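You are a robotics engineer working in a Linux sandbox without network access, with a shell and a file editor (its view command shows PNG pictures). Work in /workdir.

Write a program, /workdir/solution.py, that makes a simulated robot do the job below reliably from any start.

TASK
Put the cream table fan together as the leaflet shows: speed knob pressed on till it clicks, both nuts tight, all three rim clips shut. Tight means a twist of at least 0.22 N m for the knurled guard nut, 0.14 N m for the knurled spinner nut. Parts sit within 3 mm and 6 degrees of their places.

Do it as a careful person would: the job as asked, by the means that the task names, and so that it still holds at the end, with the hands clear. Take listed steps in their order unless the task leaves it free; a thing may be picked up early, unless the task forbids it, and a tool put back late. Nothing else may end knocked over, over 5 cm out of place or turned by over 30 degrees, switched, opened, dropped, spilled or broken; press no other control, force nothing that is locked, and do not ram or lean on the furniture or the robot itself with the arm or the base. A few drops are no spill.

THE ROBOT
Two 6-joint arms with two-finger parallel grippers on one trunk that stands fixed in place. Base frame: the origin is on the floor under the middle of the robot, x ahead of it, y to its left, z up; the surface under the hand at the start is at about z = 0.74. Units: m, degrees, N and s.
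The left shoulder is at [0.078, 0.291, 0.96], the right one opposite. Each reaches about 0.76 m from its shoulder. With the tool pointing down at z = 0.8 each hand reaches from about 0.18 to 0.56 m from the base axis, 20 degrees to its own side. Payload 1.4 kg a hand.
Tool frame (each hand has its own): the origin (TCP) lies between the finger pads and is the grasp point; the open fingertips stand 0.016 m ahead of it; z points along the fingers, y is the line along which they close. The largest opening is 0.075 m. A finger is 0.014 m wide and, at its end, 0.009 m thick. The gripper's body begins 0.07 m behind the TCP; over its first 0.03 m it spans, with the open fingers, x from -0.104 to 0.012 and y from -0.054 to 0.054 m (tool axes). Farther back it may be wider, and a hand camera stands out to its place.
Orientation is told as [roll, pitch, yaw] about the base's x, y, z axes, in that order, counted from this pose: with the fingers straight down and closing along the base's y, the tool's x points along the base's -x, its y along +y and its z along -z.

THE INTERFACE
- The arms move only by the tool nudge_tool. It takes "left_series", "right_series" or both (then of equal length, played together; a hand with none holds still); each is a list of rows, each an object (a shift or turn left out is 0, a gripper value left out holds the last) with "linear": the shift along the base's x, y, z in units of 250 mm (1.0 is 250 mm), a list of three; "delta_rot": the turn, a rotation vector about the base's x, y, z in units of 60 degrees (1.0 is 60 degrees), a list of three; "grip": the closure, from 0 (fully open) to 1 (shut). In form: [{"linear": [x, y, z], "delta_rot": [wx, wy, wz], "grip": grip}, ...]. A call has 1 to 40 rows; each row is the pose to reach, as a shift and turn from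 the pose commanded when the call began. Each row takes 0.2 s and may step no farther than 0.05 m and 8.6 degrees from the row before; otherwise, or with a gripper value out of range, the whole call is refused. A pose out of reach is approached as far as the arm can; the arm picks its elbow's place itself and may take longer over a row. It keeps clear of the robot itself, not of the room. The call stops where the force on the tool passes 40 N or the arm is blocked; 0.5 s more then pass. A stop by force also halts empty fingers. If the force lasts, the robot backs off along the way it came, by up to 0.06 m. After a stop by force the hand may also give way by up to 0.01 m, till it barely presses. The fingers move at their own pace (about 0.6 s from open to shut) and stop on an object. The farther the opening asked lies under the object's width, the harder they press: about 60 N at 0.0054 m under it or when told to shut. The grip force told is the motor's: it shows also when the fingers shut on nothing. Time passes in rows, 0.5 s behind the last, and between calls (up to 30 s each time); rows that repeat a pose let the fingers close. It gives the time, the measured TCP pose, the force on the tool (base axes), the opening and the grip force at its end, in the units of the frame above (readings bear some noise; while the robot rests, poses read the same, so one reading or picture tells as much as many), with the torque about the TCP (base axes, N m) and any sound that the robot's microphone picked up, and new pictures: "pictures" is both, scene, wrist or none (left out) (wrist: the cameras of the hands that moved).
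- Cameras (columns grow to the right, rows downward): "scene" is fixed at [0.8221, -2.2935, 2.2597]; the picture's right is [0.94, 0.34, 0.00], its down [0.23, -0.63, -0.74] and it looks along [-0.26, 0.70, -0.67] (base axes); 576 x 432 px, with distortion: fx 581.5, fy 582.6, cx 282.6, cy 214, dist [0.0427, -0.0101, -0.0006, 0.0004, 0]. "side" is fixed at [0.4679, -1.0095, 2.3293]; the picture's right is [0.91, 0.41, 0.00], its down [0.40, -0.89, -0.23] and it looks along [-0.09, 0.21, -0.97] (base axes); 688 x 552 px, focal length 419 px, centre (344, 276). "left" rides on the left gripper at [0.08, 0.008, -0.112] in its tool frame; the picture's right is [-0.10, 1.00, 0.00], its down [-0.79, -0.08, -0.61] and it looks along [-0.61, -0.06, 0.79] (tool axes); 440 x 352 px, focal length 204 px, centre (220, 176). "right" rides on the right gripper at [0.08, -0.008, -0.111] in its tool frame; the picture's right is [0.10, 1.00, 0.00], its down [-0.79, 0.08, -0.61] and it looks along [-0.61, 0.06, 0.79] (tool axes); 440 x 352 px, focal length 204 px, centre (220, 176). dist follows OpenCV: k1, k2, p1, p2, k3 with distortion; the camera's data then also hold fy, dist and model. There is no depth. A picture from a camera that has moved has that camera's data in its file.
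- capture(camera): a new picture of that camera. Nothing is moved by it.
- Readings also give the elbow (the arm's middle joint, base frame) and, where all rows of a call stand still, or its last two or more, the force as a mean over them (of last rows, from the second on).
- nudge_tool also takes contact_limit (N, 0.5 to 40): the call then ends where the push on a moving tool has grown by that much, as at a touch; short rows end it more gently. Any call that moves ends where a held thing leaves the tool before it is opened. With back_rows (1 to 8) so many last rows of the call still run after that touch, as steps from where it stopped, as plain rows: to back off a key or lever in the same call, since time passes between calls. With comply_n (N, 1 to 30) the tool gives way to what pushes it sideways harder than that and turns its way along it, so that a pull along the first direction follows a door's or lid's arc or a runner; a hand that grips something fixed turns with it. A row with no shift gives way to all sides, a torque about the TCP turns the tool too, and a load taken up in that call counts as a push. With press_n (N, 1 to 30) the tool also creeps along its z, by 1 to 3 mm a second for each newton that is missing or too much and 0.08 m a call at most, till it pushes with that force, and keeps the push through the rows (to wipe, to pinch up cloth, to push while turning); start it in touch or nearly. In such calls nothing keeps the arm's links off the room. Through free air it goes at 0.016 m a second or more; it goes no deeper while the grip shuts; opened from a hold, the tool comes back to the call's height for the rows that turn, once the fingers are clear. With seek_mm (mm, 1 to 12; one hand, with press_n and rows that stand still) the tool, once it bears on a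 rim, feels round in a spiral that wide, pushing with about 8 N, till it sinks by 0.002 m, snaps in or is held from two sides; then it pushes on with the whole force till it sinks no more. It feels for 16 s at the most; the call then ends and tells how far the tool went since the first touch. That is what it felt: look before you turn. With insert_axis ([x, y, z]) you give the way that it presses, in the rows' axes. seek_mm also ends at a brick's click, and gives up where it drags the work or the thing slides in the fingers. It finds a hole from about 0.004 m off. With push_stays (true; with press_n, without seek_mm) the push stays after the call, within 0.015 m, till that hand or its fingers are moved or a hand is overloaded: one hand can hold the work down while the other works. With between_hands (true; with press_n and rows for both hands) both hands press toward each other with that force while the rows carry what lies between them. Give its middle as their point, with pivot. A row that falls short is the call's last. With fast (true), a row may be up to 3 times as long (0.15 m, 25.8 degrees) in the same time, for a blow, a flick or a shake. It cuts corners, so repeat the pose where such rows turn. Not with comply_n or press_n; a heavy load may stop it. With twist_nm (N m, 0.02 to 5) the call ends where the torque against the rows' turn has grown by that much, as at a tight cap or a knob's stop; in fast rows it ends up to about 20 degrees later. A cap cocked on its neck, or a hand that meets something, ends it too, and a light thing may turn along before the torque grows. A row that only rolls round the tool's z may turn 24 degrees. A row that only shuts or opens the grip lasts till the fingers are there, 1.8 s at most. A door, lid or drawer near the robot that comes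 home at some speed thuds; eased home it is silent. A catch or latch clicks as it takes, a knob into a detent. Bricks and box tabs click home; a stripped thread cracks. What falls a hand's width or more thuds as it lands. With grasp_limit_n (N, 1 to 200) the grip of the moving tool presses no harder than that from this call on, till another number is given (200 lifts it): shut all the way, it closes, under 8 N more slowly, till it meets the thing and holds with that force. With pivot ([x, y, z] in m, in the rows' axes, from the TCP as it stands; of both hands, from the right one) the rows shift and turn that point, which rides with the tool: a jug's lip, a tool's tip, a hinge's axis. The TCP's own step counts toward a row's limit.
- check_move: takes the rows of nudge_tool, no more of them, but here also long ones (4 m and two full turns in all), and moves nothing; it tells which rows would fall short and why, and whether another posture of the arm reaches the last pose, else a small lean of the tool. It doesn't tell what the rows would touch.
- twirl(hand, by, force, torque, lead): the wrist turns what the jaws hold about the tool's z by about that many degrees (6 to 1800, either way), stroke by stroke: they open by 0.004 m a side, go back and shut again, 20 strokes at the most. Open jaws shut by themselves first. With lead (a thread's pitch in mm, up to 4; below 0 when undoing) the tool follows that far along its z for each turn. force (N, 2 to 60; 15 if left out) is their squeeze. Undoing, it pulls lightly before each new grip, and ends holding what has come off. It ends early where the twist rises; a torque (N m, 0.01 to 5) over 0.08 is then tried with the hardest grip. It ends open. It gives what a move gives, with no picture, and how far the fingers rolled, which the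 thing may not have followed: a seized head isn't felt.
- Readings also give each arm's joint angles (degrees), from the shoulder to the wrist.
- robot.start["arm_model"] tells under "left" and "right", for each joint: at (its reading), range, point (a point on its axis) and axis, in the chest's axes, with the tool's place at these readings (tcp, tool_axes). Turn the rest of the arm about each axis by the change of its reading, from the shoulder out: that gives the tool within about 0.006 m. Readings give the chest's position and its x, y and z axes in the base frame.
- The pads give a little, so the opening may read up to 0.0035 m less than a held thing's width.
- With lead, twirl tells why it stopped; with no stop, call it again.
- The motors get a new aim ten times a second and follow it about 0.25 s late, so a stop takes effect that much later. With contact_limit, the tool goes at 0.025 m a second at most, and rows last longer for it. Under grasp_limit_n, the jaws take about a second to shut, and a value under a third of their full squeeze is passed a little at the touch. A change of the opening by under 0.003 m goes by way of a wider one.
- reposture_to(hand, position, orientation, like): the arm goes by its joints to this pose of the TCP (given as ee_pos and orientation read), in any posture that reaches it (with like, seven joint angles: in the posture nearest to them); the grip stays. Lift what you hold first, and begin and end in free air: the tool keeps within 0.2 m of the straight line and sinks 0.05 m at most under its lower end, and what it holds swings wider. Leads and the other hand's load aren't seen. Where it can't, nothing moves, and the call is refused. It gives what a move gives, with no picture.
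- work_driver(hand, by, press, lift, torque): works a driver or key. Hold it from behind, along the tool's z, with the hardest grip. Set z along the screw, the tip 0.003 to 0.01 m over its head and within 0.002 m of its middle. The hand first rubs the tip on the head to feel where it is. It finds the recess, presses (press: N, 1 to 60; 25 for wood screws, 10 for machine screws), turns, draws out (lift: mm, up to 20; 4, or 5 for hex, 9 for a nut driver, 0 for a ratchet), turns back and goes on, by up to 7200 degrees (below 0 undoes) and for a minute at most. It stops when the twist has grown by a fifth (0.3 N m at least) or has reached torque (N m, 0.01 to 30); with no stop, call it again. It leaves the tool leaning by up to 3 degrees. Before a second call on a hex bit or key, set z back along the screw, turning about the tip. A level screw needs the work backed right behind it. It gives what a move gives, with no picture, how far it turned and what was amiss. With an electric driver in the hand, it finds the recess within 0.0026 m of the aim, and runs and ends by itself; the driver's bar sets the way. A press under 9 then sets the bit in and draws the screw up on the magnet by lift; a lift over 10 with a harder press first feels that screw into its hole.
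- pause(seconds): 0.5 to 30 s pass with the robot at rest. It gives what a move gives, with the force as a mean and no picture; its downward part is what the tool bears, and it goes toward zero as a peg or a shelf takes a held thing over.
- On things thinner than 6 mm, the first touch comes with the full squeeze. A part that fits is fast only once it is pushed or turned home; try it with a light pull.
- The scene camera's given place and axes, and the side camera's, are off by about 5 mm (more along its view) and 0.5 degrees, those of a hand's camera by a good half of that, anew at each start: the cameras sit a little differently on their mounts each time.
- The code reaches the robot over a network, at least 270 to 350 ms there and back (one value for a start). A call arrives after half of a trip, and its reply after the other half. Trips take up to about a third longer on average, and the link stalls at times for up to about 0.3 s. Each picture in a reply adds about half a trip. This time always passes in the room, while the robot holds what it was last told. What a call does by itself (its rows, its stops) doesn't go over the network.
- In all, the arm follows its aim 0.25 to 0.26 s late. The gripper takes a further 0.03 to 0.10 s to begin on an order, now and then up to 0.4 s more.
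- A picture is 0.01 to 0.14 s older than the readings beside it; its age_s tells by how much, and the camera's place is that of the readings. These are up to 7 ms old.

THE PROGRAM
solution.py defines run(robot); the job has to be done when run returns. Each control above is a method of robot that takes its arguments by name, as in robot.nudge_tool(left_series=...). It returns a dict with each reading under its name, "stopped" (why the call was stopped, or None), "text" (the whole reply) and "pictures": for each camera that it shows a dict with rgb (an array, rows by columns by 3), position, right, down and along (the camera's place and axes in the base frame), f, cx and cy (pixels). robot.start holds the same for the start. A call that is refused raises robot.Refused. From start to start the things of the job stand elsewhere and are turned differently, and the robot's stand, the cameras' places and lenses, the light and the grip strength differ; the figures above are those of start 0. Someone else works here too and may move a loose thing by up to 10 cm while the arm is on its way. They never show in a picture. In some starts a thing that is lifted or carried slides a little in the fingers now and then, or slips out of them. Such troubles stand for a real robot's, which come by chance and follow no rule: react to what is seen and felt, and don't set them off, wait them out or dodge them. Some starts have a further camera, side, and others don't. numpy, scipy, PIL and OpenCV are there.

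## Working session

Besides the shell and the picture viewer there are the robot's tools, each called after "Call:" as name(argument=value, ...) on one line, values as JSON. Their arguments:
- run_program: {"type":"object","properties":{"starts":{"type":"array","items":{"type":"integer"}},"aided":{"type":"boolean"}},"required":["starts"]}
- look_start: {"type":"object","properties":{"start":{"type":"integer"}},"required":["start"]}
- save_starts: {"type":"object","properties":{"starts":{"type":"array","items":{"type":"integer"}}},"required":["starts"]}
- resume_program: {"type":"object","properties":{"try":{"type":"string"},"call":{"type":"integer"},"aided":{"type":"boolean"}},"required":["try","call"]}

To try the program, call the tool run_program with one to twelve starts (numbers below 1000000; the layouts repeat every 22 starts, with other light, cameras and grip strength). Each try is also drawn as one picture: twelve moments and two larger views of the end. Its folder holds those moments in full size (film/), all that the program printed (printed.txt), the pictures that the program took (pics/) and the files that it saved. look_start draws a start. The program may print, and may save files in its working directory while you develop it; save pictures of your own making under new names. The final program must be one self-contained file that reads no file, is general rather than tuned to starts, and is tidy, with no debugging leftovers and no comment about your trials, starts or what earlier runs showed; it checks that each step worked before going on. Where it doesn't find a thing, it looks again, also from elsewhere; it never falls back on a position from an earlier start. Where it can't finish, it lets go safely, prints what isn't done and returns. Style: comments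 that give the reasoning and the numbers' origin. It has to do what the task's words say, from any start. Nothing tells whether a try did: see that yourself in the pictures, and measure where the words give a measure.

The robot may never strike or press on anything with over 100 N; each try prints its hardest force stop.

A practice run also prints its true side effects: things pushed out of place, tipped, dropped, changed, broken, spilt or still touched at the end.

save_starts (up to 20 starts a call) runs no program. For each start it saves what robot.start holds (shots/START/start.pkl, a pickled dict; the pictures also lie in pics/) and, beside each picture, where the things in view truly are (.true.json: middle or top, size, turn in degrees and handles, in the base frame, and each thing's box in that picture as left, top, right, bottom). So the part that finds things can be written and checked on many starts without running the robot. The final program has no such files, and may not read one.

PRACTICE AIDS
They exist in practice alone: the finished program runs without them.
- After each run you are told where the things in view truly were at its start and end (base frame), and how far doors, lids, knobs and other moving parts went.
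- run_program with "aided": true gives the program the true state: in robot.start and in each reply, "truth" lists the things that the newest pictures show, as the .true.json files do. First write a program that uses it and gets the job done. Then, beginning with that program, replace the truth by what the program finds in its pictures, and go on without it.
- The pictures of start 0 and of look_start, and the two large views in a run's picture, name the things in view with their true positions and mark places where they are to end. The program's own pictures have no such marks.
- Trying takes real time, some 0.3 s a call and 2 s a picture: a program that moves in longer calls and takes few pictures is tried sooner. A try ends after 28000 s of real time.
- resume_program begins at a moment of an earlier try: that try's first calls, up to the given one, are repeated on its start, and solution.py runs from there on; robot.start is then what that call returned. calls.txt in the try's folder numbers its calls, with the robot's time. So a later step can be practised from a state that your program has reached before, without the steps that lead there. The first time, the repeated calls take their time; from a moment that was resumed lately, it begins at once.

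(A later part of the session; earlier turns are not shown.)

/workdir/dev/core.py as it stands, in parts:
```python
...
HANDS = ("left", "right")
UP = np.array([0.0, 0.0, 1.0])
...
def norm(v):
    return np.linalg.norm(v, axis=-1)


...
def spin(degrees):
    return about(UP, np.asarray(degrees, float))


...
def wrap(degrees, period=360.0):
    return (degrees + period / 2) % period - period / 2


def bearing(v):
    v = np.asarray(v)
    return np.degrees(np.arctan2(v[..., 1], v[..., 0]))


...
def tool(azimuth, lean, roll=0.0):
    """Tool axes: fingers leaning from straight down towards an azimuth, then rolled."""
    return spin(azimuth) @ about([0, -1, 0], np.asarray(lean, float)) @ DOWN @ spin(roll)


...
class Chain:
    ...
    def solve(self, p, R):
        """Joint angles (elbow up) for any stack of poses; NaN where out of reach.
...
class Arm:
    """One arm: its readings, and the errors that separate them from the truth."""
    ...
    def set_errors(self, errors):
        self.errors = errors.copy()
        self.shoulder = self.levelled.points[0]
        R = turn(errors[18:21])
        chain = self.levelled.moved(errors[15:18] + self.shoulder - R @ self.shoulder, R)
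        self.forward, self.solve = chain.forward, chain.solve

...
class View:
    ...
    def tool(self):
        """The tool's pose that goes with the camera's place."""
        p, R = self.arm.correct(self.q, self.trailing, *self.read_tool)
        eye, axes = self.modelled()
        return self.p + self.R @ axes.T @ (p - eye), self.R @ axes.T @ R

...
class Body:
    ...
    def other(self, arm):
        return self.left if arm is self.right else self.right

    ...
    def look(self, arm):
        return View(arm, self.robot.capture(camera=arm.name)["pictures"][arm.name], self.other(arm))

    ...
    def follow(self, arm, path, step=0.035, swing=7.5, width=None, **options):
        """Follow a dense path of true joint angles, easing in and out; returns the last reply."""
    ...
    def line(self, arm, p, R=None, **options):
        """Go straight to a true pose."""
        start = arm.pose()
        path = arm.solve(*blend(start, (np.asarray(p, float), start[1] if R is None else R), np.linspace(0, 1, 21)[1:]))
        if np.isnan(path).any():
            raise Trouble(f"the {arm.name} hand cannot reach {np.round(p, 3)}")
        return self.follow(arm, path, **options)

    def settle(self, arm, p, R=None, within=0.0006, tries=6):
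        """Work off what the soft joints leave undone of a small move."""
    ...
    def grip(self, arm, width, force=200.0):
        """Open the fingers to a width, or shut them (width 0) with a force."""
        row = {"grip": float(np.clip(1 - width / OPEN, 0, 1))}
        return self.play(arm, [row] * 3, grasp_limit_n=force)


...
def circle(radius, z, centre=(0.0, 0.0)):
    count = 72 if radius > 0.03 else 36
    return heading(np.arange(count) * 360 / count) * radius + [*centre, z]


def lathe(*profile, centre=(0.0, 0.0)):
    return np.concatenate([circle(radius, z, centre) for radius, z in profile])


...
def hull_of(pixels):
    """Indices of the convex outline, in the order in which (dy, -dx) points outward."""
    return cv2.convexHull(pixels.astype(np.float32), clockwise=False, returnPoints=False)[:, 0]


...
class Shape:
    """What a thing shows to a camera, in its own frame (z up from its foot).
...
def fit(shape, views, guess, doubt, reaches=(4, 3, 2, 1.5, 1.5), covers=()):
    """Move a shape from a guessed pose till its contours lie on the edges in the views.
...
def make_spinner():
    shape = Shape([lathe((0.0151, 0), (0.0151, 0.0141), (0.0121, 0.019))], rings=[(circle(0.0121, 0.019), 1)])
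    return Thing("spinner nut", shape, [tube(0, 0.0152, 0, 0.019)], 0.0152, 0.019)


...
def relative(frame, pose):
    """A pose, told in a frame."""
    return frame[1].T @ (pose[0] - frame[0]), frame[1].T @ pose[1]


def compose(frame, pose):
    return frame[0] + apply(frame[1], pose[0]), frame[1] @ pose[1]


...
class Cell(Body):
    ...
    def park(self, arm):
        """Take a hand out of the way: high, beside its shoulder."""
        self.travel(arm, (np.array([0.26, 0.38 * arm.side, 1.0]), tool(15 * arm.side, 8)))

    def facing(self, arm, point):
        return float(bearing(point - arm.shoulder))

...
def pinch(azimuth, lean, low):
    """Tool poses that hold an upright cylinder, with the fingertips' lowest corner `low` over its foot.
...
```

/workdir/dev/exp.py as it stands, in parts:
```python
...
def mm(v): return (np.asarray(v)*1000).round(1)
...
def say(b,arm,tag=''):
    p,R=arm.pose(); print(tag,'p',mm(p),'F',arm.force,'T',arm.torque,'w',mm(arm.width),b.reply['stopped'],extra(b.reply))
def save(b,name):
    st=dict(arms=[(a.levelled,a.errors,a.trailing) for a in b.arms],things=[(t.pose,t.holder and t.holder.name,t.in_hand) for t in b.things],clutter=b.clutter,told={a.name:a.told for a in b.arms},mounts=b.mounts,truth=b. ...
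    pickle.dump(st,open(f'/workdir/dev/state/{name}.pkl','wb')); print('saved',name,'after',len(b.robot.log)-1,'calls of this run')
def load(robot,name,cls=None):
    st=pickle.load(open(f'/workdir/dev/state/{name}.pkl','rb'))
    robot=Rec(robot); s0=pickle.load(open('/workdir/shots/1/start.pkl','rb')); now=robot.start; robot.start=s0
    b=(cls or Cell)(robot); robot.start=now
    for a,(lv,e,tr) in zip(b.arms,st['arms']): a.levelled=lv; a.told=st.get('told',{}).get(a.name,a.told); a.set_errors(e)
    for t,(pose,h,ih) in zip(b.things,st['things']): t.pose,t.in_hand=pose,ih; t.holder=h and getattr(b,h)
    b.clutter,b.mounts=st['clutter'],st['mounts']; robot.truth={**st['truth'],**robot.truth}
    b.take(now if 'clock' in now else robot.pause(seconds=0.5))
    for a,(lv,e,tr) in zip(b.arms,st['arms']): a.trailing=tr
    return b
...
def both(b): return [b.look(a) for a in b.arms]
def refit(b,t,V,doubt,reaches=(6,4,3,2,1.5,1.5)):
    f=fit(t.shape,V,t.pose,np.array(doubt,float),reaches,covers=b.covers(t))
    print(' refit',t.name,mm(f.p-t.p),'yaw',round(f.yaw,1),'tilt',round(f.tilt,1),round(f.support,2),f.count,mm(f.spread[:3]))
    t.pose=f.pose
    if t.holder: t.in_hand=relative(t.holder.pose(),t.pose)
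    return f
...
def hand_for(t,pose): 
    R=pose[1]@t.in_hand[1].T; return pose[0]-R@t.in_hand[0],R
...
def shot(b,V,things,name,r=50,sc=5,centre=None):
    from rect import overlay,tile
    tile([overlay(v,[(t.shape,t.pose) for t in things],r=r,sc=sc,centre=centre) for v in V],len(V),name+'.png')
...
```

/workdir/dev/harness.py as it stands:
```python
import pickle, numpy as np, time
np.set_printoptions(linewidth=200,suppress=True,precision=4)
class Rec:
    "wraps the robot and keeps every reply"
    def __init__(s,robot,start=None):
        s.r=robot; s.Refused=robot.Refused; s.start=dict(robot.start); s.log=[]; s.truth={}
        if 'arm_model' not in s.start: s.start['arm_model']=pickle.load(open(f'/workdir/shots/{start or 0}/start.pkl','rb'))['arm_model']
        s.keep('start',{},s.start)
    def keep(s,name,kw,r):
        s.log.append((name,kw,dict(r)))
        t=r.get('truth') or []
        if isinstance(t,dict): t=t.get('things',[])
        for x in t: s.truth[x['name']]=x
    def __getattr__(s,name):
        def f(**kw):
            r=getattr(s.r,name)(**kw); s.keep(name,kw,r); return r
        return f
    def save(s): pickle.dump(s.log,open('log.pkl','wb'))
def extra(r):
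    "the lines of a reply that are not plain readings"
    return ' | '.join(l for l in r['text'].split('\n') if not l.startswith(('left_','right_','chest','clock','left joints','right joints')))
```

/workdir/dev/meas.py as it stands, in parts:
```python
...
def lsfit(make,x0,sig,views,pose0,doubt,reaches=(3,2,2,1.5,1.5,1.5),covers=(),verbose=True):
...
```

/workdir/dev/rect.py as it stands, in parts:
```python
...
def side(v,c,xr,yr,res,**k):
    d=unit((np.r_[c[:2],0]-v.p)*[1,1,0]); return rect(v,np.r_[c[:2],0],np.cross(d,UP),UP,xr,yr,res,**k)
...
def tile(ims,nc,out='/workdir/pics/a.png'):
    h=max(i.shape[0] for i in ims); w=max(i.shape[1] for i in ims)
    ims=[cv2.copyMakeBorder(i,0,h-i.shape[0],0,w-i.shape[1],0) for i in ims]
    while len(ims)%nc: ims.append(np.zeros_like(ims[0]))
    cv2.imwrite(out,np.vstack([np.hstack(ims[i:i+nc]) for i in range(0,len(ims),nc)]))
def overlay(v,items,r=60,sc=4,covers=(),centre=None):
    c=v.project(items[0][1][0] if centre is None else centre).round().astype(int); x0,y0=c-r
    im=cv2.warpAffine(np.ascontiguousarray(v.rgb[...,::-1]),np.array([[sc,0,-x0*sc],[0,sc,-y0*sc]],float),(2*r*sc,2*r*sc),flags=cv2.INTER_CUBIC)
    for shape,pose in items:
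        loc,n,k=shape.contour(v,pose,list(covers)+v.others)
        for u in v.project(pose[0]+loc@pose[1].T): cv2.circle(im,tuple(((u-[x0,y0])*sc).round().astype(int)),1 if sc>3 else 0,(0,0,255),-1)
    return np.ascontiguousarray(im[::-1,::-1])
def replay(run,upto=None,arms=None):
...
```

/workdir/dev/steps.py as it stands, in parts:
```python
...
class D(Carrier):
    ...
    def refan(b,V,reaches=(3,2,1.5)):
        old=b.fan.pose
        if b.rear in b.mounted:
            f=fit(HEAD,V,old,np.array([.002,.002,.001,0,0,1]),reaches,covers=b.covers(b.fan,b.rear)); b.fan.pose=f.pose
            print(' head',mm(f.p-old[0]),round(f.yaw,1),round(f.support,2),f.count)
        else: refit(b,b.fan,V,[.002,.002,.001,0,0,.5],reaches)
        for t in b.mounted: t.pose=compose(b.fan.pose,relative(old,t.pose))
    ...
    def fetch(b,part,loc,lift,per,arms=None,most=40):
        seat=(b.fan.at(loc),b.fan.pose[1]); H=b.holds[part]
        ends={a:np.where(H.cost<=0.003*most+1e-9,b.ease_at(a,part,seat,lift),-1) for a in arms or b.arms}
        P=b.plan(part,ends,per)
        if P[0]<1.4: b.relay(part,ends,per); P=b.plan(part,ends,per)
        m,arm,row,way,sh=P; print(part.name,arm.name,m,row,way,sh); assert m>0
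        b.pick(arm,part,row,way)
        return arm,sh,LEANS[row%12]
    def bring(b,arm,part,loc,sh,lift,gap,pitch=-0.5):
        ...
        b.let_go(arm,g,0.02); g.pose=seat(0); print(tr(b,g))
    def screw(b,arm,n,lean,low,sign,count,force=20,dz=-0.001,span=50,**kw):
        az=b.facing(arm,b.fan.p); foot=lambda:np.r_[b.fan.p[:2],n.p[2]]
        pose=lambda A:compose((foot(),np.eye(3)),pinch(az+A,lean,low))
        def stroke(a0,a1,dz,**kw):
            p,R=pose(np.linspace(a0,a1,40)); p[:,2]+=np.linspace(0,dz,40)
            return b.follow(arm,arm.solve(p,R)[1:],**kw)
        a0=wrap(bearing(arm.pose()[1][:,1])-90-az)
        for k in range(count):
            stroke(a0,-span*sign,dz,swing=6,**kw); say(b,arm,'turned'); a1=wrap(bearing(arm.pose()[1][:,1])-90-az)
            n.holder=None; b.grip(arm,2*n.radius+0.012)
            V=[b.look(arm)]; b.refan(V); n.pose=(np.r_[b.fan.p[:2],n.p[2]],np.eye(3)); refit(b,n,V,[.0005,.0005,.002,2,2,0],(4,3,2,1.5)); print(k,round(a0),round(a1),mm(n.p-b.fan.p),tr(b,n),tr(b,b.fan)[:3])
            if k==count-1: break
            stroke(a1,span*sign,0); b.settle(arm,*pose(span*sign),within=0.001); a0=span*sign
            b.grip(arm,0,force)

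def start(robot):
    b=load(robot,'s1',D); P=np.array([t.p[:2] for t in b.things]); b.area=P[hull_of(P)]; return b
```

View /workdir/pics/a_r.png

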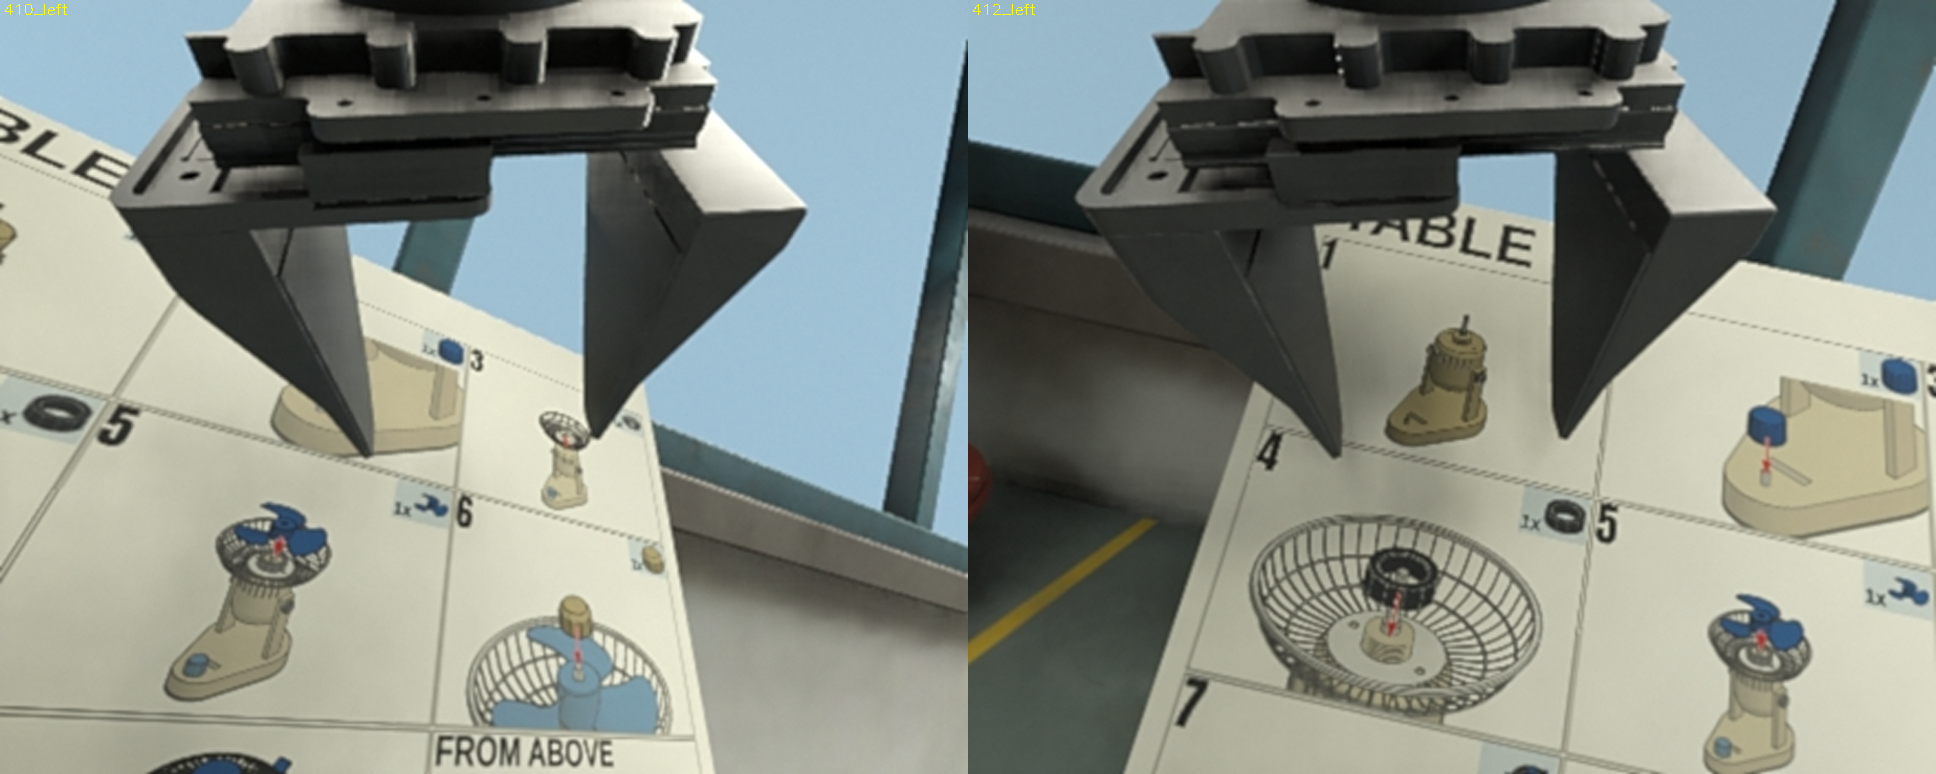

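```bash
cd /workdir && python3 - <<'E'
import sys; sys.path.insert(0,'dev')
from rect import *
from exp import *
st=pickle.load(open('dev/state/p1.pkl','rb'))
L=pickle.load(open('runs/021_start1/log.pkl','rb'))
s0=pickle.load(open('shots/1/start.pkl','rb'))
arms=[Arm(s0,h) for h in HANDS]
for a,(lv,e,tr) in zip(arms,st['arms']): a.levelled=lv; a.told=st['told'][a.name]; a.set_errors(e)
L,arms,V=replay('021_start1',arms=arms)
fan=st['things'][0][0][0]
print([ (v.k,v.arm.name) for v in V])
ims=[side(v,fan,(-0.035,0.035),(0.885,0.955),0.00018,grid=1) for v in [V[0],V[11],V[12],V[13],V[16],V[17],V[18],V[19]]]
tile(ims,4)
E
```

```text
[(4, 'right'), (7, 'left'), (9, 'left'), (12, 'right'), (18, 'right'), (20, 'right'), (22, 'right'), (30, 'right'), (33, 'right'), (35, 'right'), (37, 'right'), (39, 'right'), (43, 'left'), (44, 'right'), (49, 'left'), (50, 'right'), (63, 'left'), (64, 'right'), (67, 'left'), (68, 'right')]
```

View /workdir/pics/a.png

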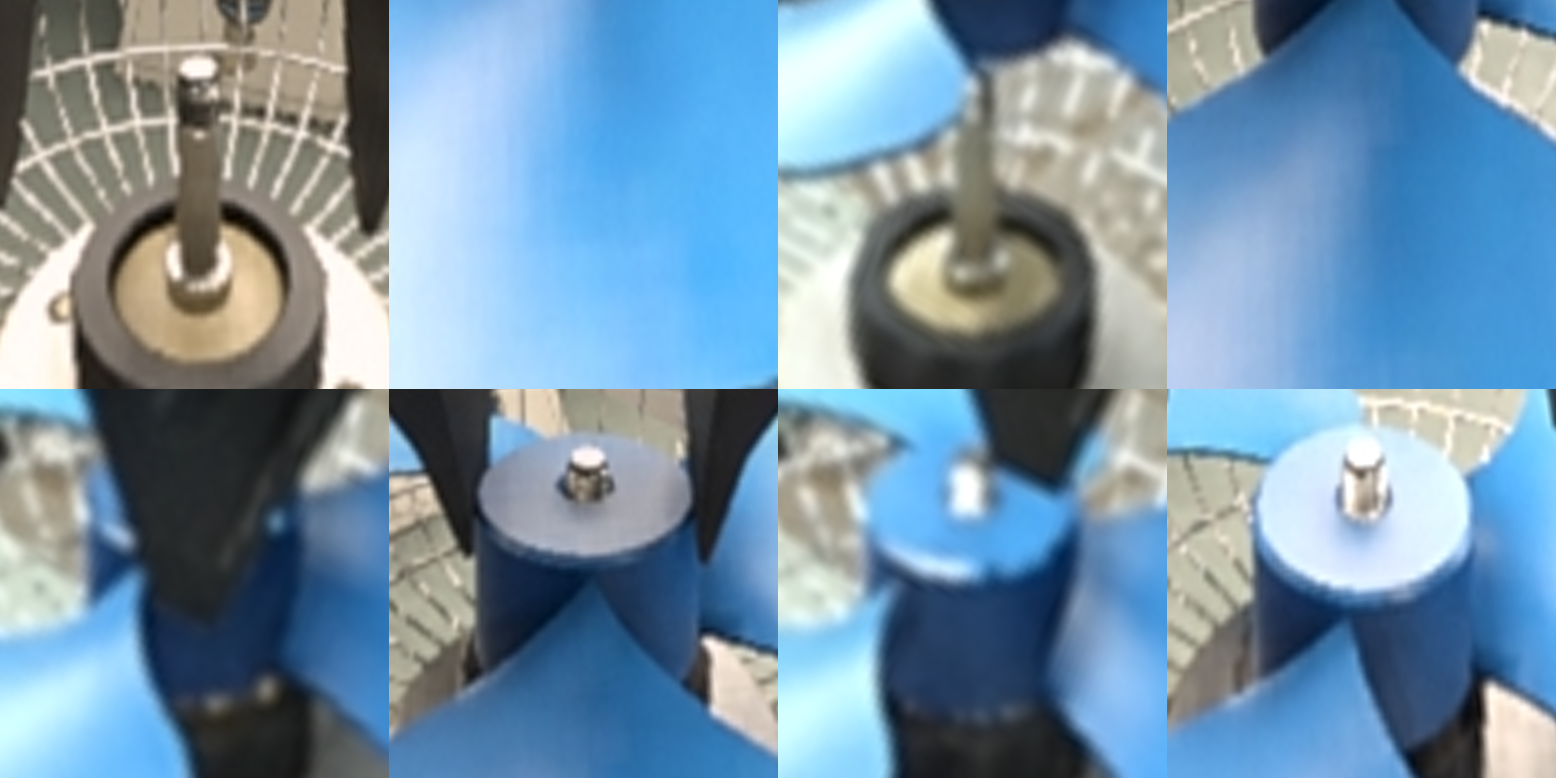

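```bash
cd /workdir && tail -1 runs/021_start1/calls.txt
python3 - <<'E'
s=open('/workdir/dev/steps.py').read()
i=s.index("    def screw(b"); j=s.index("def start(robot)")
s=s[:i]+'''    def screw(b,arm,n,lean,low,sign,count,force=20,span=50,twist=0.08,first=True,until=None):
        az=b.facing(arm,b.fan.p)
        pose=lambda A:compose((np.r_[b.fan.p[:2],n.p[2]],np.eye(3)),pinch(az+A,lean,low))
        now=lambda:wrap(bearing(arm.pose()[1][:,1])-90-az)
        for k in range(count):
            if n.holder is None:
                b.follow(arm,arm.solve(*pose(np.linspace(now(),span*sign,40)))[1:]); b.settle(arm,*pose(span*sign),within=0.001); b.grip(arm,0,force)
            r=b.swing(arm,-span*sign-now(),-.0005,swing=5,twist_nm=twist); say(b,arm,'turned %.1f'%now())
            n.holder=None; b.grip(arm,2*n.radius+0.012)
            V=[b.look(arm)]; b.refan(V,(5,3,2,1.5)); n.pose=(np.r_[b.fan.p[:2],n.p[2]],np.eye(3)); refit(b,n,V,[.0005,.0005,.002,2,2,0],(4,3,2,1.5)); print('nut',k,mm(n.p-b.fan.p),tr(b,n),tr(b,b.fan)[:3],tr(b,b.propeller)[1])
            if r['stopped']: return True
    def swing(b,arm,by,dz=0,**kw):
        p,R=arm.pose(); S=spin(np.linspace(0,by,30)); c=b.fan.p
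        return b.follow(arm,arm.solve(c+S@(p-c)+np.linspace(0,dz,30)[:,None]*UP,S@R)[1:],**kw)

def start(robot,name='s1'):
    b=load(robot,name,D); P=np.array([t.p[:2] for t in load(robot,'s1',D).things]); b.area=P[hull_of(P)]
    b.mounted=tuple(t for t in b.parts if t.p[2]>0.8); return b
'''
open('/workdir/dev/steps.py','w').write(s)
E
cat > solution.py <<'E'
import sys
sys.path.insert(0,'/workdir/dev')
from steps import *
def run(robot):
    b=start(robot,'p1')
    try: go(b)
    finally: b.robot.save()
def go(b):
    n=b.spinner; print(tr(b,b.propeller),tr(b,b.fan))
    b.propeller.pose=(b.fan.at([0,0,.169]),spin(38))
    arm,sh,lean=b.fetch(n,[0,0,.1945],0.04,None,[b.right]); print(lean); seat=b.bring(arm,n,[0,0,SHAFT_TOP],sh,0.02,0.004,-0.6)
    for h in (0.001,-0.001,-0.003,-0.005,-0.007):
        b.line(arm,*b.hand_for(n,seat(h)),step=0.002); say(b,arm,'down'); print(mm(n.p-b.fan.p))
    V=both(b); refit(b,n,V,[.002,.002,.002,2,2,0],(4,3,2,1.5)); shot(b,V,[n,b.propeller],'n2',r=70,sc=4); print(mm(n.p-b.fan.p),tr(b,n),tr(b,b.fan))
    b.park(b.other(arm))
    z0=n.p[2]
    if b.screw(arm,n,lean,0.004,1,5): return
    z0=n.p[2]
    save(b,'sp1')
E
```

```text
421 813.2 s nudge_tool
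```

Call:
resume_program(try="021_start1", call=421, aided=true)

```text
start 1: the program ran to its end; ended at 948 s after 68 calls; force stops 0; side effects: none; picture: runs/022_start1/film.png
truly, at the start (base frame, m): cream table fan middle [0.429, -0.07, 0.841], turned -42.0 degrees; rear guard middle [0.563, -0.206, 0.757], turned -38.0 degrees; blue propeller middle [0.67, -0.009, 0.753], turned 39.0 degrees; front guard middle [0.289, 0.08, 0.768], turned -35.0 degrees; speed knob middle [0.462, 0.11, 0.749], turned 54.0 degrees; knurled guard nut middle [0.514, 0.054, 0.747], turned 136.0 degrees; knurled spinner nut middle [0.354, 0.254, 0.749], turned -148.0 degrees; back rim clip middle [0.349, 0.164, 0.748], turned to 110.0 degrees (shut 0.0, open 110.0); right rim clip middle [0.332, -0.014, 0.748], turned to 110.0 degrees (shut 0.0, open 110.0); left rim clip middle [0.186, 0.09, 0.748], turned to 110.0 degrees (shut 0.0, open 110.0); red plug middle [0.288, 0.285, 0.746], turned -45.0 degrees; red test lead middle [0.181, 0.207, 0.742]; red plug middle [0.26, 0.314, 0.746], turned -45.0 degrees; yellow plug middle [0.232, 0.342, 0.746], turned -45.0 degrees; yellow test lead middle [0.124, 0.263, 0.742]; red plug middle [0.175, 0.398, 0.746], turned -45.0 degrees
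truly, at the end (base frame, m): cream table fan middle [0.429, -0.069, 0.841], turned -42.0 degrees; rear guard middle [0.449, -0.047, 0.907], turned -41.0 degrees; blue propeller middle [0.454, -0.047, 0.922], turned 36.0 degrees; front guard middle [0.289, 0.08, 0.768], turned -35.0 degrees; speed knob middle [0.462, 0.11, 0.749], turned 54.0 degrees; knurled guard nut middle [0.449, -0.047, 0.899], turned 112.0 degrees; knurled spinner nut middle [0.414, -0.088, 0.903], turned 78.0 degrees; yellow plug middle [0.232, 0.342, 0.746], turned -45.0 degrees; yellow plug middle [0.203, 0.37, 0.746], turned -45.0 degrees; red plug middle [0.26, 0.314, 0.746], turned -45.0 degrees; red plug middle [0.175, 0.398, 0.746], turned -45.0 degrees; red plug middle [0.288, 0.285, 0.746], turned -45.0 degrees; red test lead middle [0.181, 0.207, 0.742]; leaflet middle [0.748, 0.195, 0.872], turned -43.0 degrees
truly, parts that move: back rim clip turns from 0 (shut) to 110 (open) degrees: 110 at the start, 110 to 110 on the way, 110 at the end; right rim clip turns from 0 (shut) to 110 (open) degrees: 110 at the start, 110 to 110 on the way, 110 at the end; left rim clip turns from 0 (shut) to 110 (open) degrees: 110 at the start, 110 to 110 on the way, 110 at the end
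 0.4]
0.001307526511043391 [0.4 0.8 5. ]
 head [-0.7  0.8  0.1] -43.5 0.66 574
 refit spinner nut [-0.3  0.7 -0.6] yaw 156.3 tilt 0.5 0.69 100 [0.8 0.3 0.3]
0.0002473597677682758 [0.1 0.  3.8]
down p [434.  -51.9 973. ] F [0.3 0.7 0. ] T [ 0.01 -0.01 -0.04] w 29.9 None 
[  1.    0.7 206.1]
down p [432.6 -53.  967.2] F [0.  0.3 0.1] T [-0.01 -0.01 -0.04] w 29.9 None 
[ -0.4  -0.5 200.2]
down p [432.6 -53.  967.1] F [1.  0.2 0.4] T [-0.02  0.02  0.  ] w 29.9 None 
[ -0.4  -0.5 200.1]
down p [433.9 -52.6 964.7] F [0.2 1.8 0.6] T [ 0.02  0.   -0.02] w 29.9 None 
[  0.9   0.2 197.7]
down p [434.3 -53.3 964.2] F [ 0.7  0.4 -0.4] T [-0.02  0.04 -0.02] w 29.9 None 
[  1.3  -0.6 197.2]
 refit spinner nut [ 0.4 -0.6  0.2] yaw 156.4 tilt 0.5 0.78 105 [1.  0.4 0.5]
[  1.7  -1.2 197.5] ([0.444, -0.047, 0.953], 157.0, 1, [0.943, 0.963]) ([0.429, -0.069, 0.841], -42.0, 0, [0.74, 0.943])
turned -49.7 p [433.7 -54.8 964.7] F [0.  0.7 1.3] T [-0.03  0.01  0.03] w 29.9 None 
 head [ 0.8 -0.2 -0.5] -43.5 0.73 286
 refit spinner nut [ 0.  -0.   1.5] yaw 0.0 tilt 0.8 0.16 21 [0.5 0.4 0.6]
nut 0 [  0.  -0. 200.] ([0.434, -0.053, 0.947], 152.0, 28, [0.928, 0.965]) ([0.429, -0.069, 0.841], -42.0, 0) 38.0
turned -50.4 p [438.2 -55.  963.5] F [-1.2 -0.7 -1.1] T [0.02 0.   0.  ] w 0.0 None 
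 head [ 0.2 -0.  -0.2] -43.5 0.75 270
 refit spinner nut [-0.1 -0.2 -0.3] yaw -0.0 tilt 0.7 0.21 30 [0.5 0.3 0.6]
nut 1 [ -0.1  -0.2 200. ] ([0.414, -0.088, 0.903], 78.0, 168, [0.89, 0.917]) ([0.429, -0.069, 0.841], -42.0, 0) 36.0
turned -50.2 p [438.8 -56.7 962. ] F [-0.2 -0.6 -0.3] T [ 0.   -0.03 -0.01] w 0.0 None 
 head [-0. -0.  0.] -43.6 0.72 263
 refit spinner nut [-0.1 -0.1 -1. ] yaw 0.0 tilt 0.3 0.17 23 [0.5 0.4 0.6]
nut 2 [ -0.1  -0.1 199. ] ([0.414, -0.088, 0.903], 78.0, 168, [0.89, 0.917]) ([0.429, -0.069, 0.841], -42.0, 0) 36.0
turned -49.9 p [436.3 -51.3 964.3] F [-1.6 -0.5 -0.4] T [-0.01 -0.02  0.02] w 0.3 None 
 head [-0.6  0.9  0.1] -43.6 0.7 272
 refit spinner nut [-0.1 -0.2  0.1] yaw -0.0 tilt 0.7 0.16 21 [0.5 0.4 0.6]
nut 3 [ -0.1  -0.2 199. ] ([0.414, -0.088, 0.903], 78.0, 168, [0.89, 0.917]) ([0.429, -0.069, 0.841], -42.0, 0) 36.0
turned -50.2 p [438.5 -54.3 961.5] F [-0.5 -0.3  0. ] T [0.04 0.05 0.03] w 0.2 None 
 head [ 0.6 -0.7 -0.1] -43.6 0.72 263
 refit spinner nut [-0.1 -0.2  0.3] yaw 0.0 tilt 0.2 0.16 22 [0.5 0.4 0.6]
nut 4 [ -0.1  -0.2 199.3] ([0.414, -0.088, 0.903], 78.0, 168, [0.89, 0.917]) ([0.429, -0.069, 0.841], -42.0, 0) 36.0
saved sp1 after 68 calls of this run
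```

```bash
cd /workdir && head -32 runs/022_start1/printed.txt | cut -c1-200; python3 - <<'E'
import cv2,numpy as np
a=cv2.imread('/workdir/runs/022_start1/spinner_nut.png'); b=cv2.imread('/workdir/runs/022_start1/n2.png')
b=cv2.resize(b,(a.shape[1],int(b.shape[0]*a.shape[1]/b.shape[1])))
cv2.imwrite('/workdir/pics/a.png',np.vstack([a,b]))
E
```

```text
([0.454, -0.048, 0.922], 38.0, 0, [0.909, 0.935]) ([0.429, -0.069, 0.841], -42.0, 0, [0.74, 0.943])
spinner nut right 2.059061496537196 7 19 200.0
 refit spinner nut [-0.9 -1.1  0.1] yaw -148.0 tilt 0.0 0.64 93 [1.2 1.2 1.1]
gripped p [350.6 247.3 761.7] F [1.4 2.9 0.6] T [-0.02  0.03 -0.01] w 29.9 None 
moved by grip [-1.  2.  0.]
 refit spinner nut [ 1.2  2.8 -0.2] yaw -147.9 tilt 2.6 0.52 55 [1.4 1.4 0.9]
35.0
 refit spinner nut [ 1.4 -0.3 -1.2] yaw 157.0 tilt 2.4 0.82 89 [1.4 0.4 0.5]
watch True
 head [-0.1 -0.8 -0.1] -43.6 0.72 597
 refit spinner nut [ 1.8 -0.6 -0.8] yaw 155.9 tilt 0.7 0.67 98 [1.  0.3 0.4]
0.001307526511043391 [0.4 0.8 5. ]
 head [-0.7  0.8  0.1] -43.5 0.66 574
 refit spinner nut [-0.3  0.7 -0.6] yaw 156.3 tilt 0.5 0.69 100 [0.8 0.3 0.3]
0.0002473597677682758 [0.1 0.  3.8]
down p [434.  -51.9 973. ] F [0.3 0.7 0. ] T [ 0.01 -0.01 -0.04] w 29.9 None 
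[  1.    0.7 206.1]
down p [432.6 -53.  967.2] F [0.  0.3 0.1] T [-0.01 -0.01 -0.04] w 29.9 None 
[ -0.4  -0.5 200.2]
down p [432.6 -53.  967.1] F [1.  0.2 0.4] T [-0.02  0.02  0.  ] w 29.9 None 
[ -0.4  -0.5 200.1]
down p [433.9 -52.6 964.7] F [0.2 1.8 0.6] T [ 0.02  0.   -0.02] w 29.9 None 
[  0.9   0.2 197.7]
down p [434.3 -53.3 964.2] F [ 0.7  0.4 -0.4] T [-0.02  0.04 -0.02] w 29.9 None 
[  1.3  -0.6 197.2]
 refit spinner nut [ 0.4 -0.6  0.2] yaw 156.4 tilt 0.5 0.78 105 [1.  0.4 0.5]
[  1.7  -1.2 197.5] ([0.444, -0.047, 0.953], 157.0, 1, [0.943, 0.963]) ([0.429, -0.069, 0.841], -42.0, 0, [0.74, 0.943])
turned -49.7 p [433.7 -54.8 964.7] F [0.  0.7 1.3] T [-0.03  0.01  0.03] w 29.9 None 
 head [ 0.8 -0.2 -0.5] -43.5 0.73 286
 refit spinner nut [ 0.  -0.   1.5] yaw 0.0 tilt 0.8 0.16 21 [0.5 0.4 0.6]
nut 0 [  0.  -0. 200.] ([0.434, -0.053, 0.947], 152.0, 28, [0.928, 0.965]) ([0.429, -0.069, 0.841], -42.0, 0) 38.0
turned -50.4 p [438.2 -55.  963.5] F [-1.2 -0.7 -1.1] T [0.02 0.   0.  ] w 0.0 None 
```

View /workdir/pics/a.png

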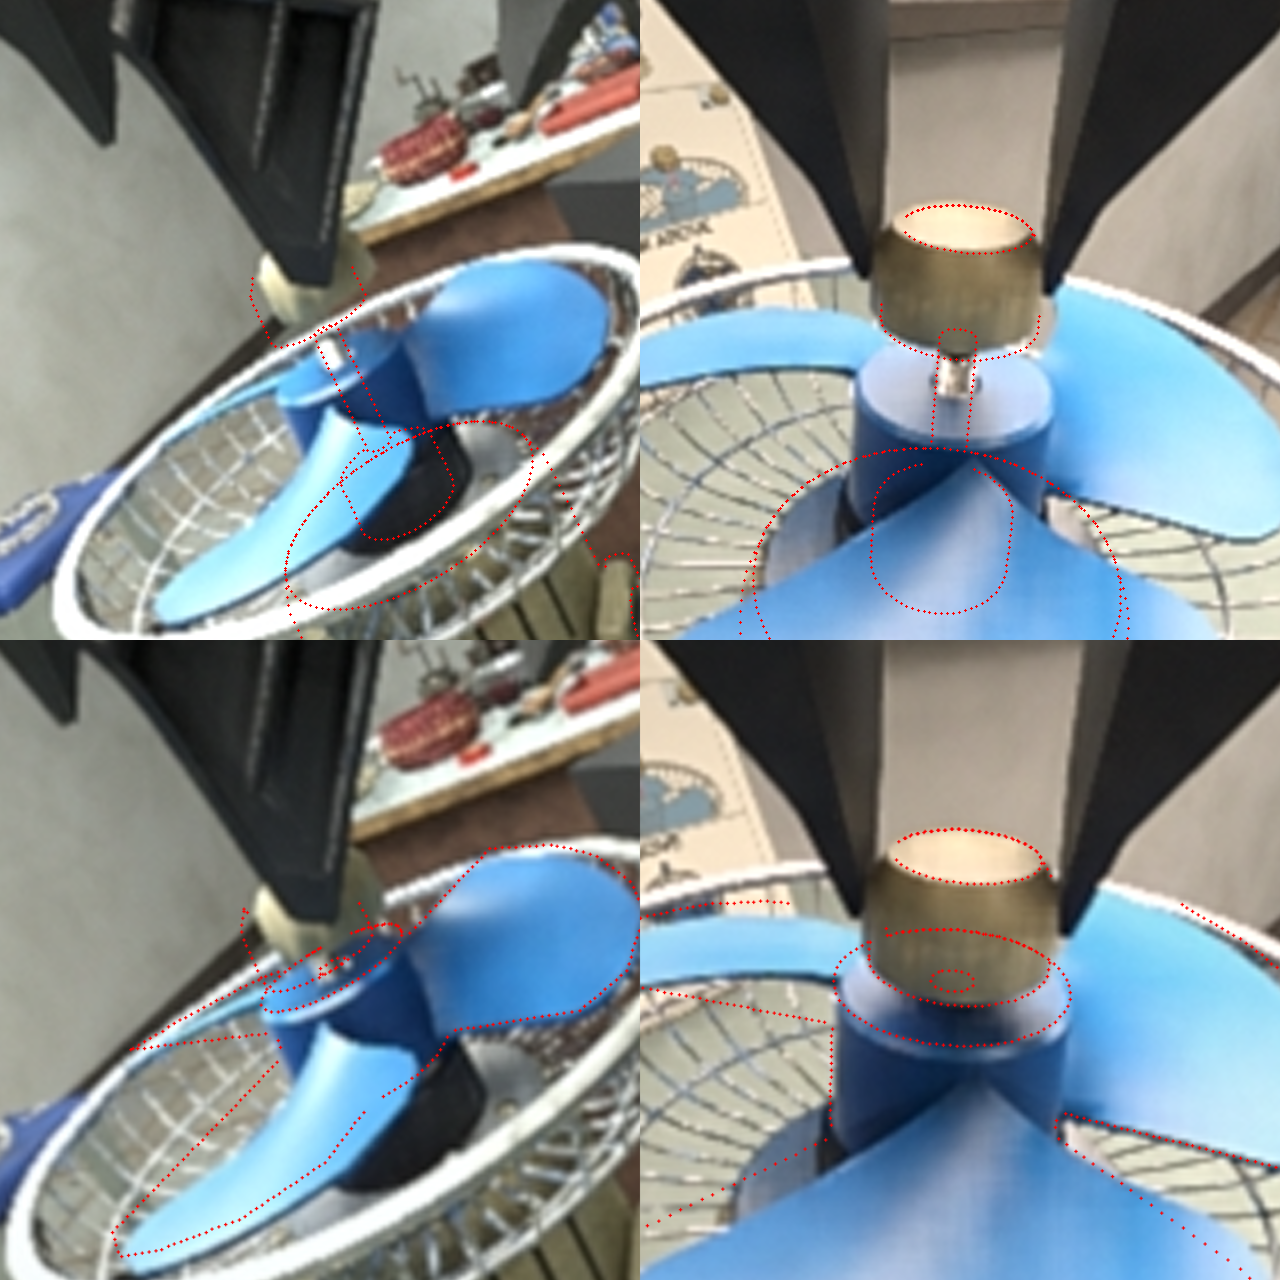

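```bash
cd /workdir && cat dev/meas.py; cat >> dev/rect.py <<'E'
def with_state(run,state):
    st=pickle.load(open(f'/workdir/dev/state/{state}.pkl','rb')); s0=pickle.load(open('/workdir/shots/1/start.pkl','rb'))
    arms=[Arm(s0,h) for h in HANDS]
    for a,(lv,e,tr) in zip(arms,st['arms']): a.levelled=lv; a.told=st.get('told',{}).get(a.name,a.told); a.set_errors(e)
    return (*replay(run,arms=arms),st)
E
python3 - <<'E'
import sys; sys.path.insert(0,'dev')
from rect import *
from exp import *
L,arms,V,st=with_state('022_start1','p1')
print([(i,v.k,v.arm.name) for i,v in enumerate(V)])
print(st['things'][0][0][0])
S=make_spinner().shape
ims=[]
for i in (0,1,2,3,4,5,6,9,10):
    v=V[i]; T={x['name']:x for x in L[v.k][2]['truth']}; x=T['knurled spinner nut']; print(i,x['centre'],x['foot_top_z'],x['tilt'],mm(v.tool()[0]))
    a=arms[1]; 
    p=np.r_[x['centre'][:2],x['foot_top_z'][0]]+[-0.002,-0.008,0]
    ims.append(overlay(v,[(Shape(),(p+.01*UP,np.eye(3)))],r=32,sc=7))
tile(ims,3)
E
```

```text
from rect import *
def lsfit(make,x0,sig,views,pose0,doubt,reaches=(3,2,2,1.5,1.5,1.5),covers=(),verbose=True):
    "fit dimensions x of make(x) and pose together (numeric slopes by nearest contour point)"
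    x=np.array(x0,float); p,R=pose0
    prior=1/np.maximum(np.r_[doubt[:3],np.radians(doubt[3:]),sig],1e-7)**2
    for reach in reaches:
        Js,offs,sts=[],[],[]
        sh=make(x); shs=[make(x+0.0002*np.eye(len(x))[i]) for i in range(len(x))]
        for v in views:
            items=lambda s:[(a,0) for a in s.solids+s.marks]+s.rings
            loc,n,k=sh.contour(v,(p,R),list(covers)+v.others)
            if len(loc)<6: continue
            lever=loc@R.T; px=v.project(p+lever)
            off,st=find_edges(v,px,n,k,reach)
            seen=(p+lever-v.p)@v.R
            bs=np.c_[n,-(n*seen[:,:2]).sum(1)/seen[:,2]]*(v.f/seen[:,2:])@v.R.T
            # displacement of a contour point: that of the model points, weighted by nearness
            P0=np.concatenate([a for a,_ in items(sh)])
            own=np.concatenate([np.full(len(a),i) for i,(a,_) in enumerate(items(sh))])
            d=norm(loc[:,None]-P0[None]); idx=np.argsort(d,1)[:,:1]
            cols=[]
            for s in shs:
                D=(np.concatenate([a for a,_ in items(s)])-P0)/0.0002
                cols.append(((D[idx].mean(1)@R.T)*bs).sum(1))
            Js.append(np.c_[bs,np.cross(lever,bs),np.array(cols).T]); offs.append(off); sts.append(st)
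        J,off,st=map(np.concatenate,(Js,offs,sts))
        away=np.r_[p-pose0[0],rotvec(R@pose0[1].T),x-x0]; step=np.zeros(J.shape[1])
        for tol in np.geomspace(reach,reach/4,4):
            w=np.clip(st/(2*EDGE),0,1)**2/(1+((off-J@step)/tol)**2)**2
            N=J.T@(J*w[:,None])+np.diag(prior); step=np.linalg.solve(N,J.T@(w*off)-prior*away)
        p,R,x=p+step[:3],turn(step[3:6])@R,x+step[6:]
    good=(np.abs(off-J@step)<0.8)&(st>EDGE)
    if verbose:
        print('p',p,'yaw',bearing(R[:,0]).round(1),'tilt',np.degrees(np.arccos(R[2,2])).round(2),'support',good.mean().round(2),good.sum())
        print(' x',(x*1000).round(1)); print(' sd',(np.sqrt(np.diag(np.linalg.inv(N)))[6:]*1000).round(1))
    return x,(p,R)
[(0, 2, 'right'), (1, 6, 'right'), (2, 8, 'right'), (3, 10, 'right'), (4, 12, 'right'), (5, 17, 'left'), (6, 18, 'right'), (7, 25, 'left'), (8, 26, 'right'), (9, 35, 'left'), (10, 36, 'right'), (11, 40, 'right'), (12, 46, 'right'), (13, 52, 'right'), (14, 62, 'right'), (15, 68, 'right')]
[ 0.4434 -0.0533  0.7424]
0 [0.354, 0.254, 0.749] [0.74, 0.759] 0 [354.2 247.  803.3]
1 [0.354, 0.254, 0.749] [0.74, 0.759] 0 [349.9 246.3 761.4]
2 [0.353, 0.256, 0.749] [0.74, 0.759] 0 [350.6 247.3 761.7]
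3 [0.35, 0.252, 0.785] [0.775, 0.795] 1 [347.6 243.7 797.6]
4 [0.446, -0.04, 0.989] [0.979, 1.0] 2 [ 436.   -46.7 1000.6]
5 [0.446, -0.045, 0.968] [0.958, 0.978] 1 [ 447.    64.5 1011.5]
6 [0.446, -0.045, 0.968] [0.958, 0.978] 1 [436.5 -52.2 978.8]
9 [0.444, -0.047, 0.953] [0.943, 0.963] 1 [ 447.2   64.1 1011.9]
10 [0.444, -0.047, 0.953] [0.943, 0.963] 1 [434.3 -53.3 964.2]
```

View /workdir/pics/a.png

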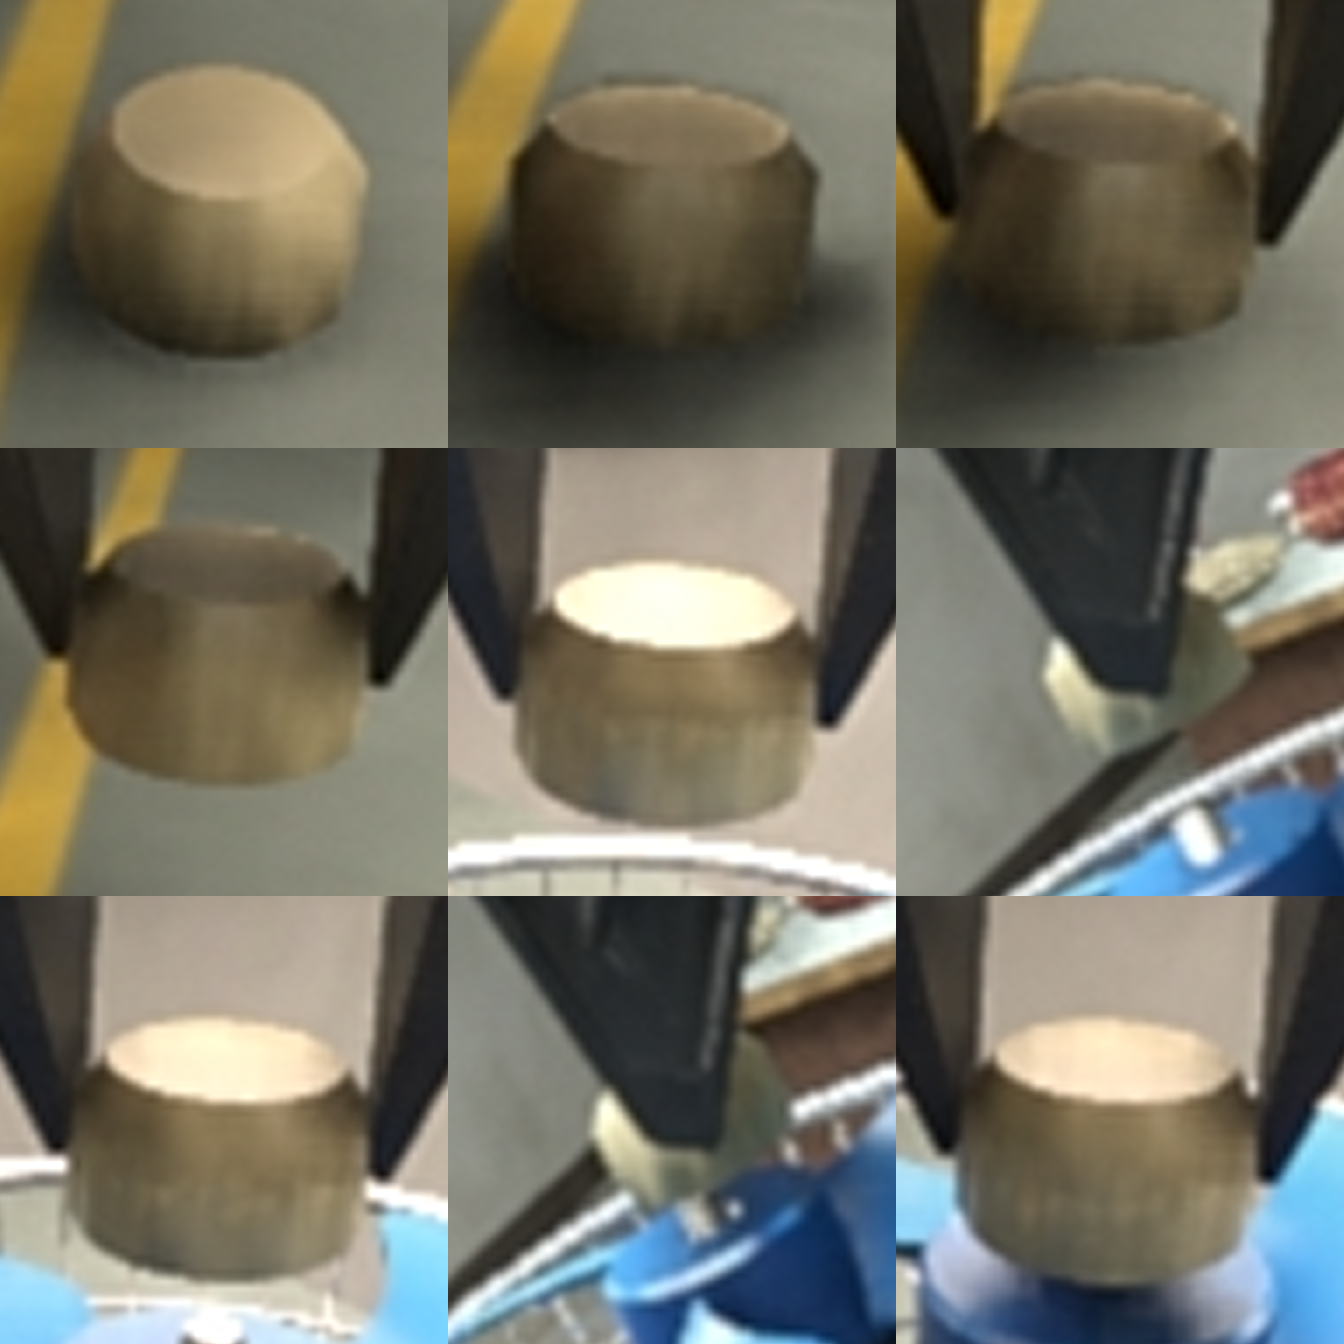

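```bash
cd /workdir && python3 - <<'E'
import sys; sys.path.insert(0,'dev')
from meas import *
from exp import *
L,arms,V,st=with_state('022_start1','p1')
L0,_,V0,_=with_state('008_start1','s1')
pose=st['things'][5][0]; print(pose[0])
def make(x): return Shape([lathe((x[0],0),(x[1],x[2]),(x[3],x[4]))],rings=[(circle(x[3],x[4]),0)])
x0=[.0151,.0151,.0141,.0121,.019]
near=[v for v in V0 if norm(v.p-pose[0])<0.4]
f=fit(make(x0),near,pose,np.array([.003,.003,.003,0,0,0])); print('survey',len(near),f.p,f.support,f.count,f.spread[:3])
x,P=lsfit(make,x0,[.001]*5,V[:2]+near,pose,np.array([.003,.003,.003,0,0,0]))
x,P=lsfit(make,x0,[.001]*5,V[:2],P,np.array([.0003,.0003,.0003,0,0,0]))
for k in (0,1):
    for xx in (x0,x):
        f=fit(make(xx),[V[k]],P,np.array([.01,.01,.01,0,0,0])); print(k,mm(f.p-P[0]),f.support,mm(f.spread[:3]))
for k in (3,4,6,8,10):
    v=V[k]; g=compose(v.tool(),relative(V[2].tool(),P))
    for xx in (x0,x):
        f=fit(make(xx),[v],g,np.array([.01,.01,.01,2,2,0]),(8,6,4,3,2,1.5)); print(k,mm(relative(v.tool(),f.pose)[0]),mm(relative(v.tool(),g)[0]),round(f.support,2),f.count,mm(f.spread[:3]))
tile([overlay(V[k],[(make(x),P)],r=32,sc=8) for k in (0,1)]+[overlay(v,[(make(x),f.pose)],r=32,sc=8)],3)
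E
```

```text
[0.3554 0.2507 0.74  ]
survey 8 [0.3554 0.2507 0.74  ] 0.0 0 [1. 1. 1.]
p [0.3549 0.25   0.7413] yaw -148.0 tilt 0.0 support 0.76 217
 x [14.8 15.7 13.1 12.1 17.6]
 sd [0.3 0.2 0.6 0.1 0.4]
p [0.3549 0.25   0.7413] yaw -148.0 tilt 0.0 support 0.75 215
 x [14.7 15.7 13.  12.1 17.6]
 sd [0.3 0.2 0.5 0.1 0.3]
0 [ 4.   3.9 -4.8] 0.6285714285714286 [1.4 1.4 1.4]
0 [ 0.6  0.6 -0.6] 0.8391608391608392 [1.  1.  1.1]
1 [-3.4 -3.3  0.3] 0.6938775510204082 [1.6 1.5 0.8]
1 [-0.6 -0.5  0.3] 0.7092198581560284 [1.6 1.6 0.8]
3 [ 3.3  1.5 28. ] [ 7.9 -0.9 19.5] 0.84 89 [1.3 1.3 0.8]
3 [ 7.1  1.2 20.8] [ 7.9 -0.9 19.5] 0.88 92 [1.  1.  0.6]
4 [ 3.6  1.3 27.5] [ 7.9 -0.9 19.5] 0.97 101 [1.6 0.4 0.6]
4 [ 7.5  1.1 20.1] [ 7.9 -0.9 19.5] 0.98 104 [1.4 0.4 0.5]
6 [ 3.   1.3 28.6] [ 7.9 -0.9 19.5] 0.93 99 [1.5 0.5 0.7]
6 [ 7.3  1.  20.5] [ 7.9 -0.9 19.5] 0.96 103 [1.3 0.4 0.6]
8 [ 4.2  2.  28. ] [ 7.9 -0.9 19.5] 0.9 98 [1.7 0.5 0.7]
8 [ 8.1  1.7 20.5] [ 7.9 -0.9 19.5] 0.93 97 [1.3 0.4 0.6]
10 [ 4.   1.4 27.7] [ 7.9 -0.9 19.5] 0.93 99 [1.5 0.4 0.7]
10 [ 8.2  1.2 19.8] [ 7.9 -0.9 19.5] 0.99 106 [1.3 0.4 0.6]
```

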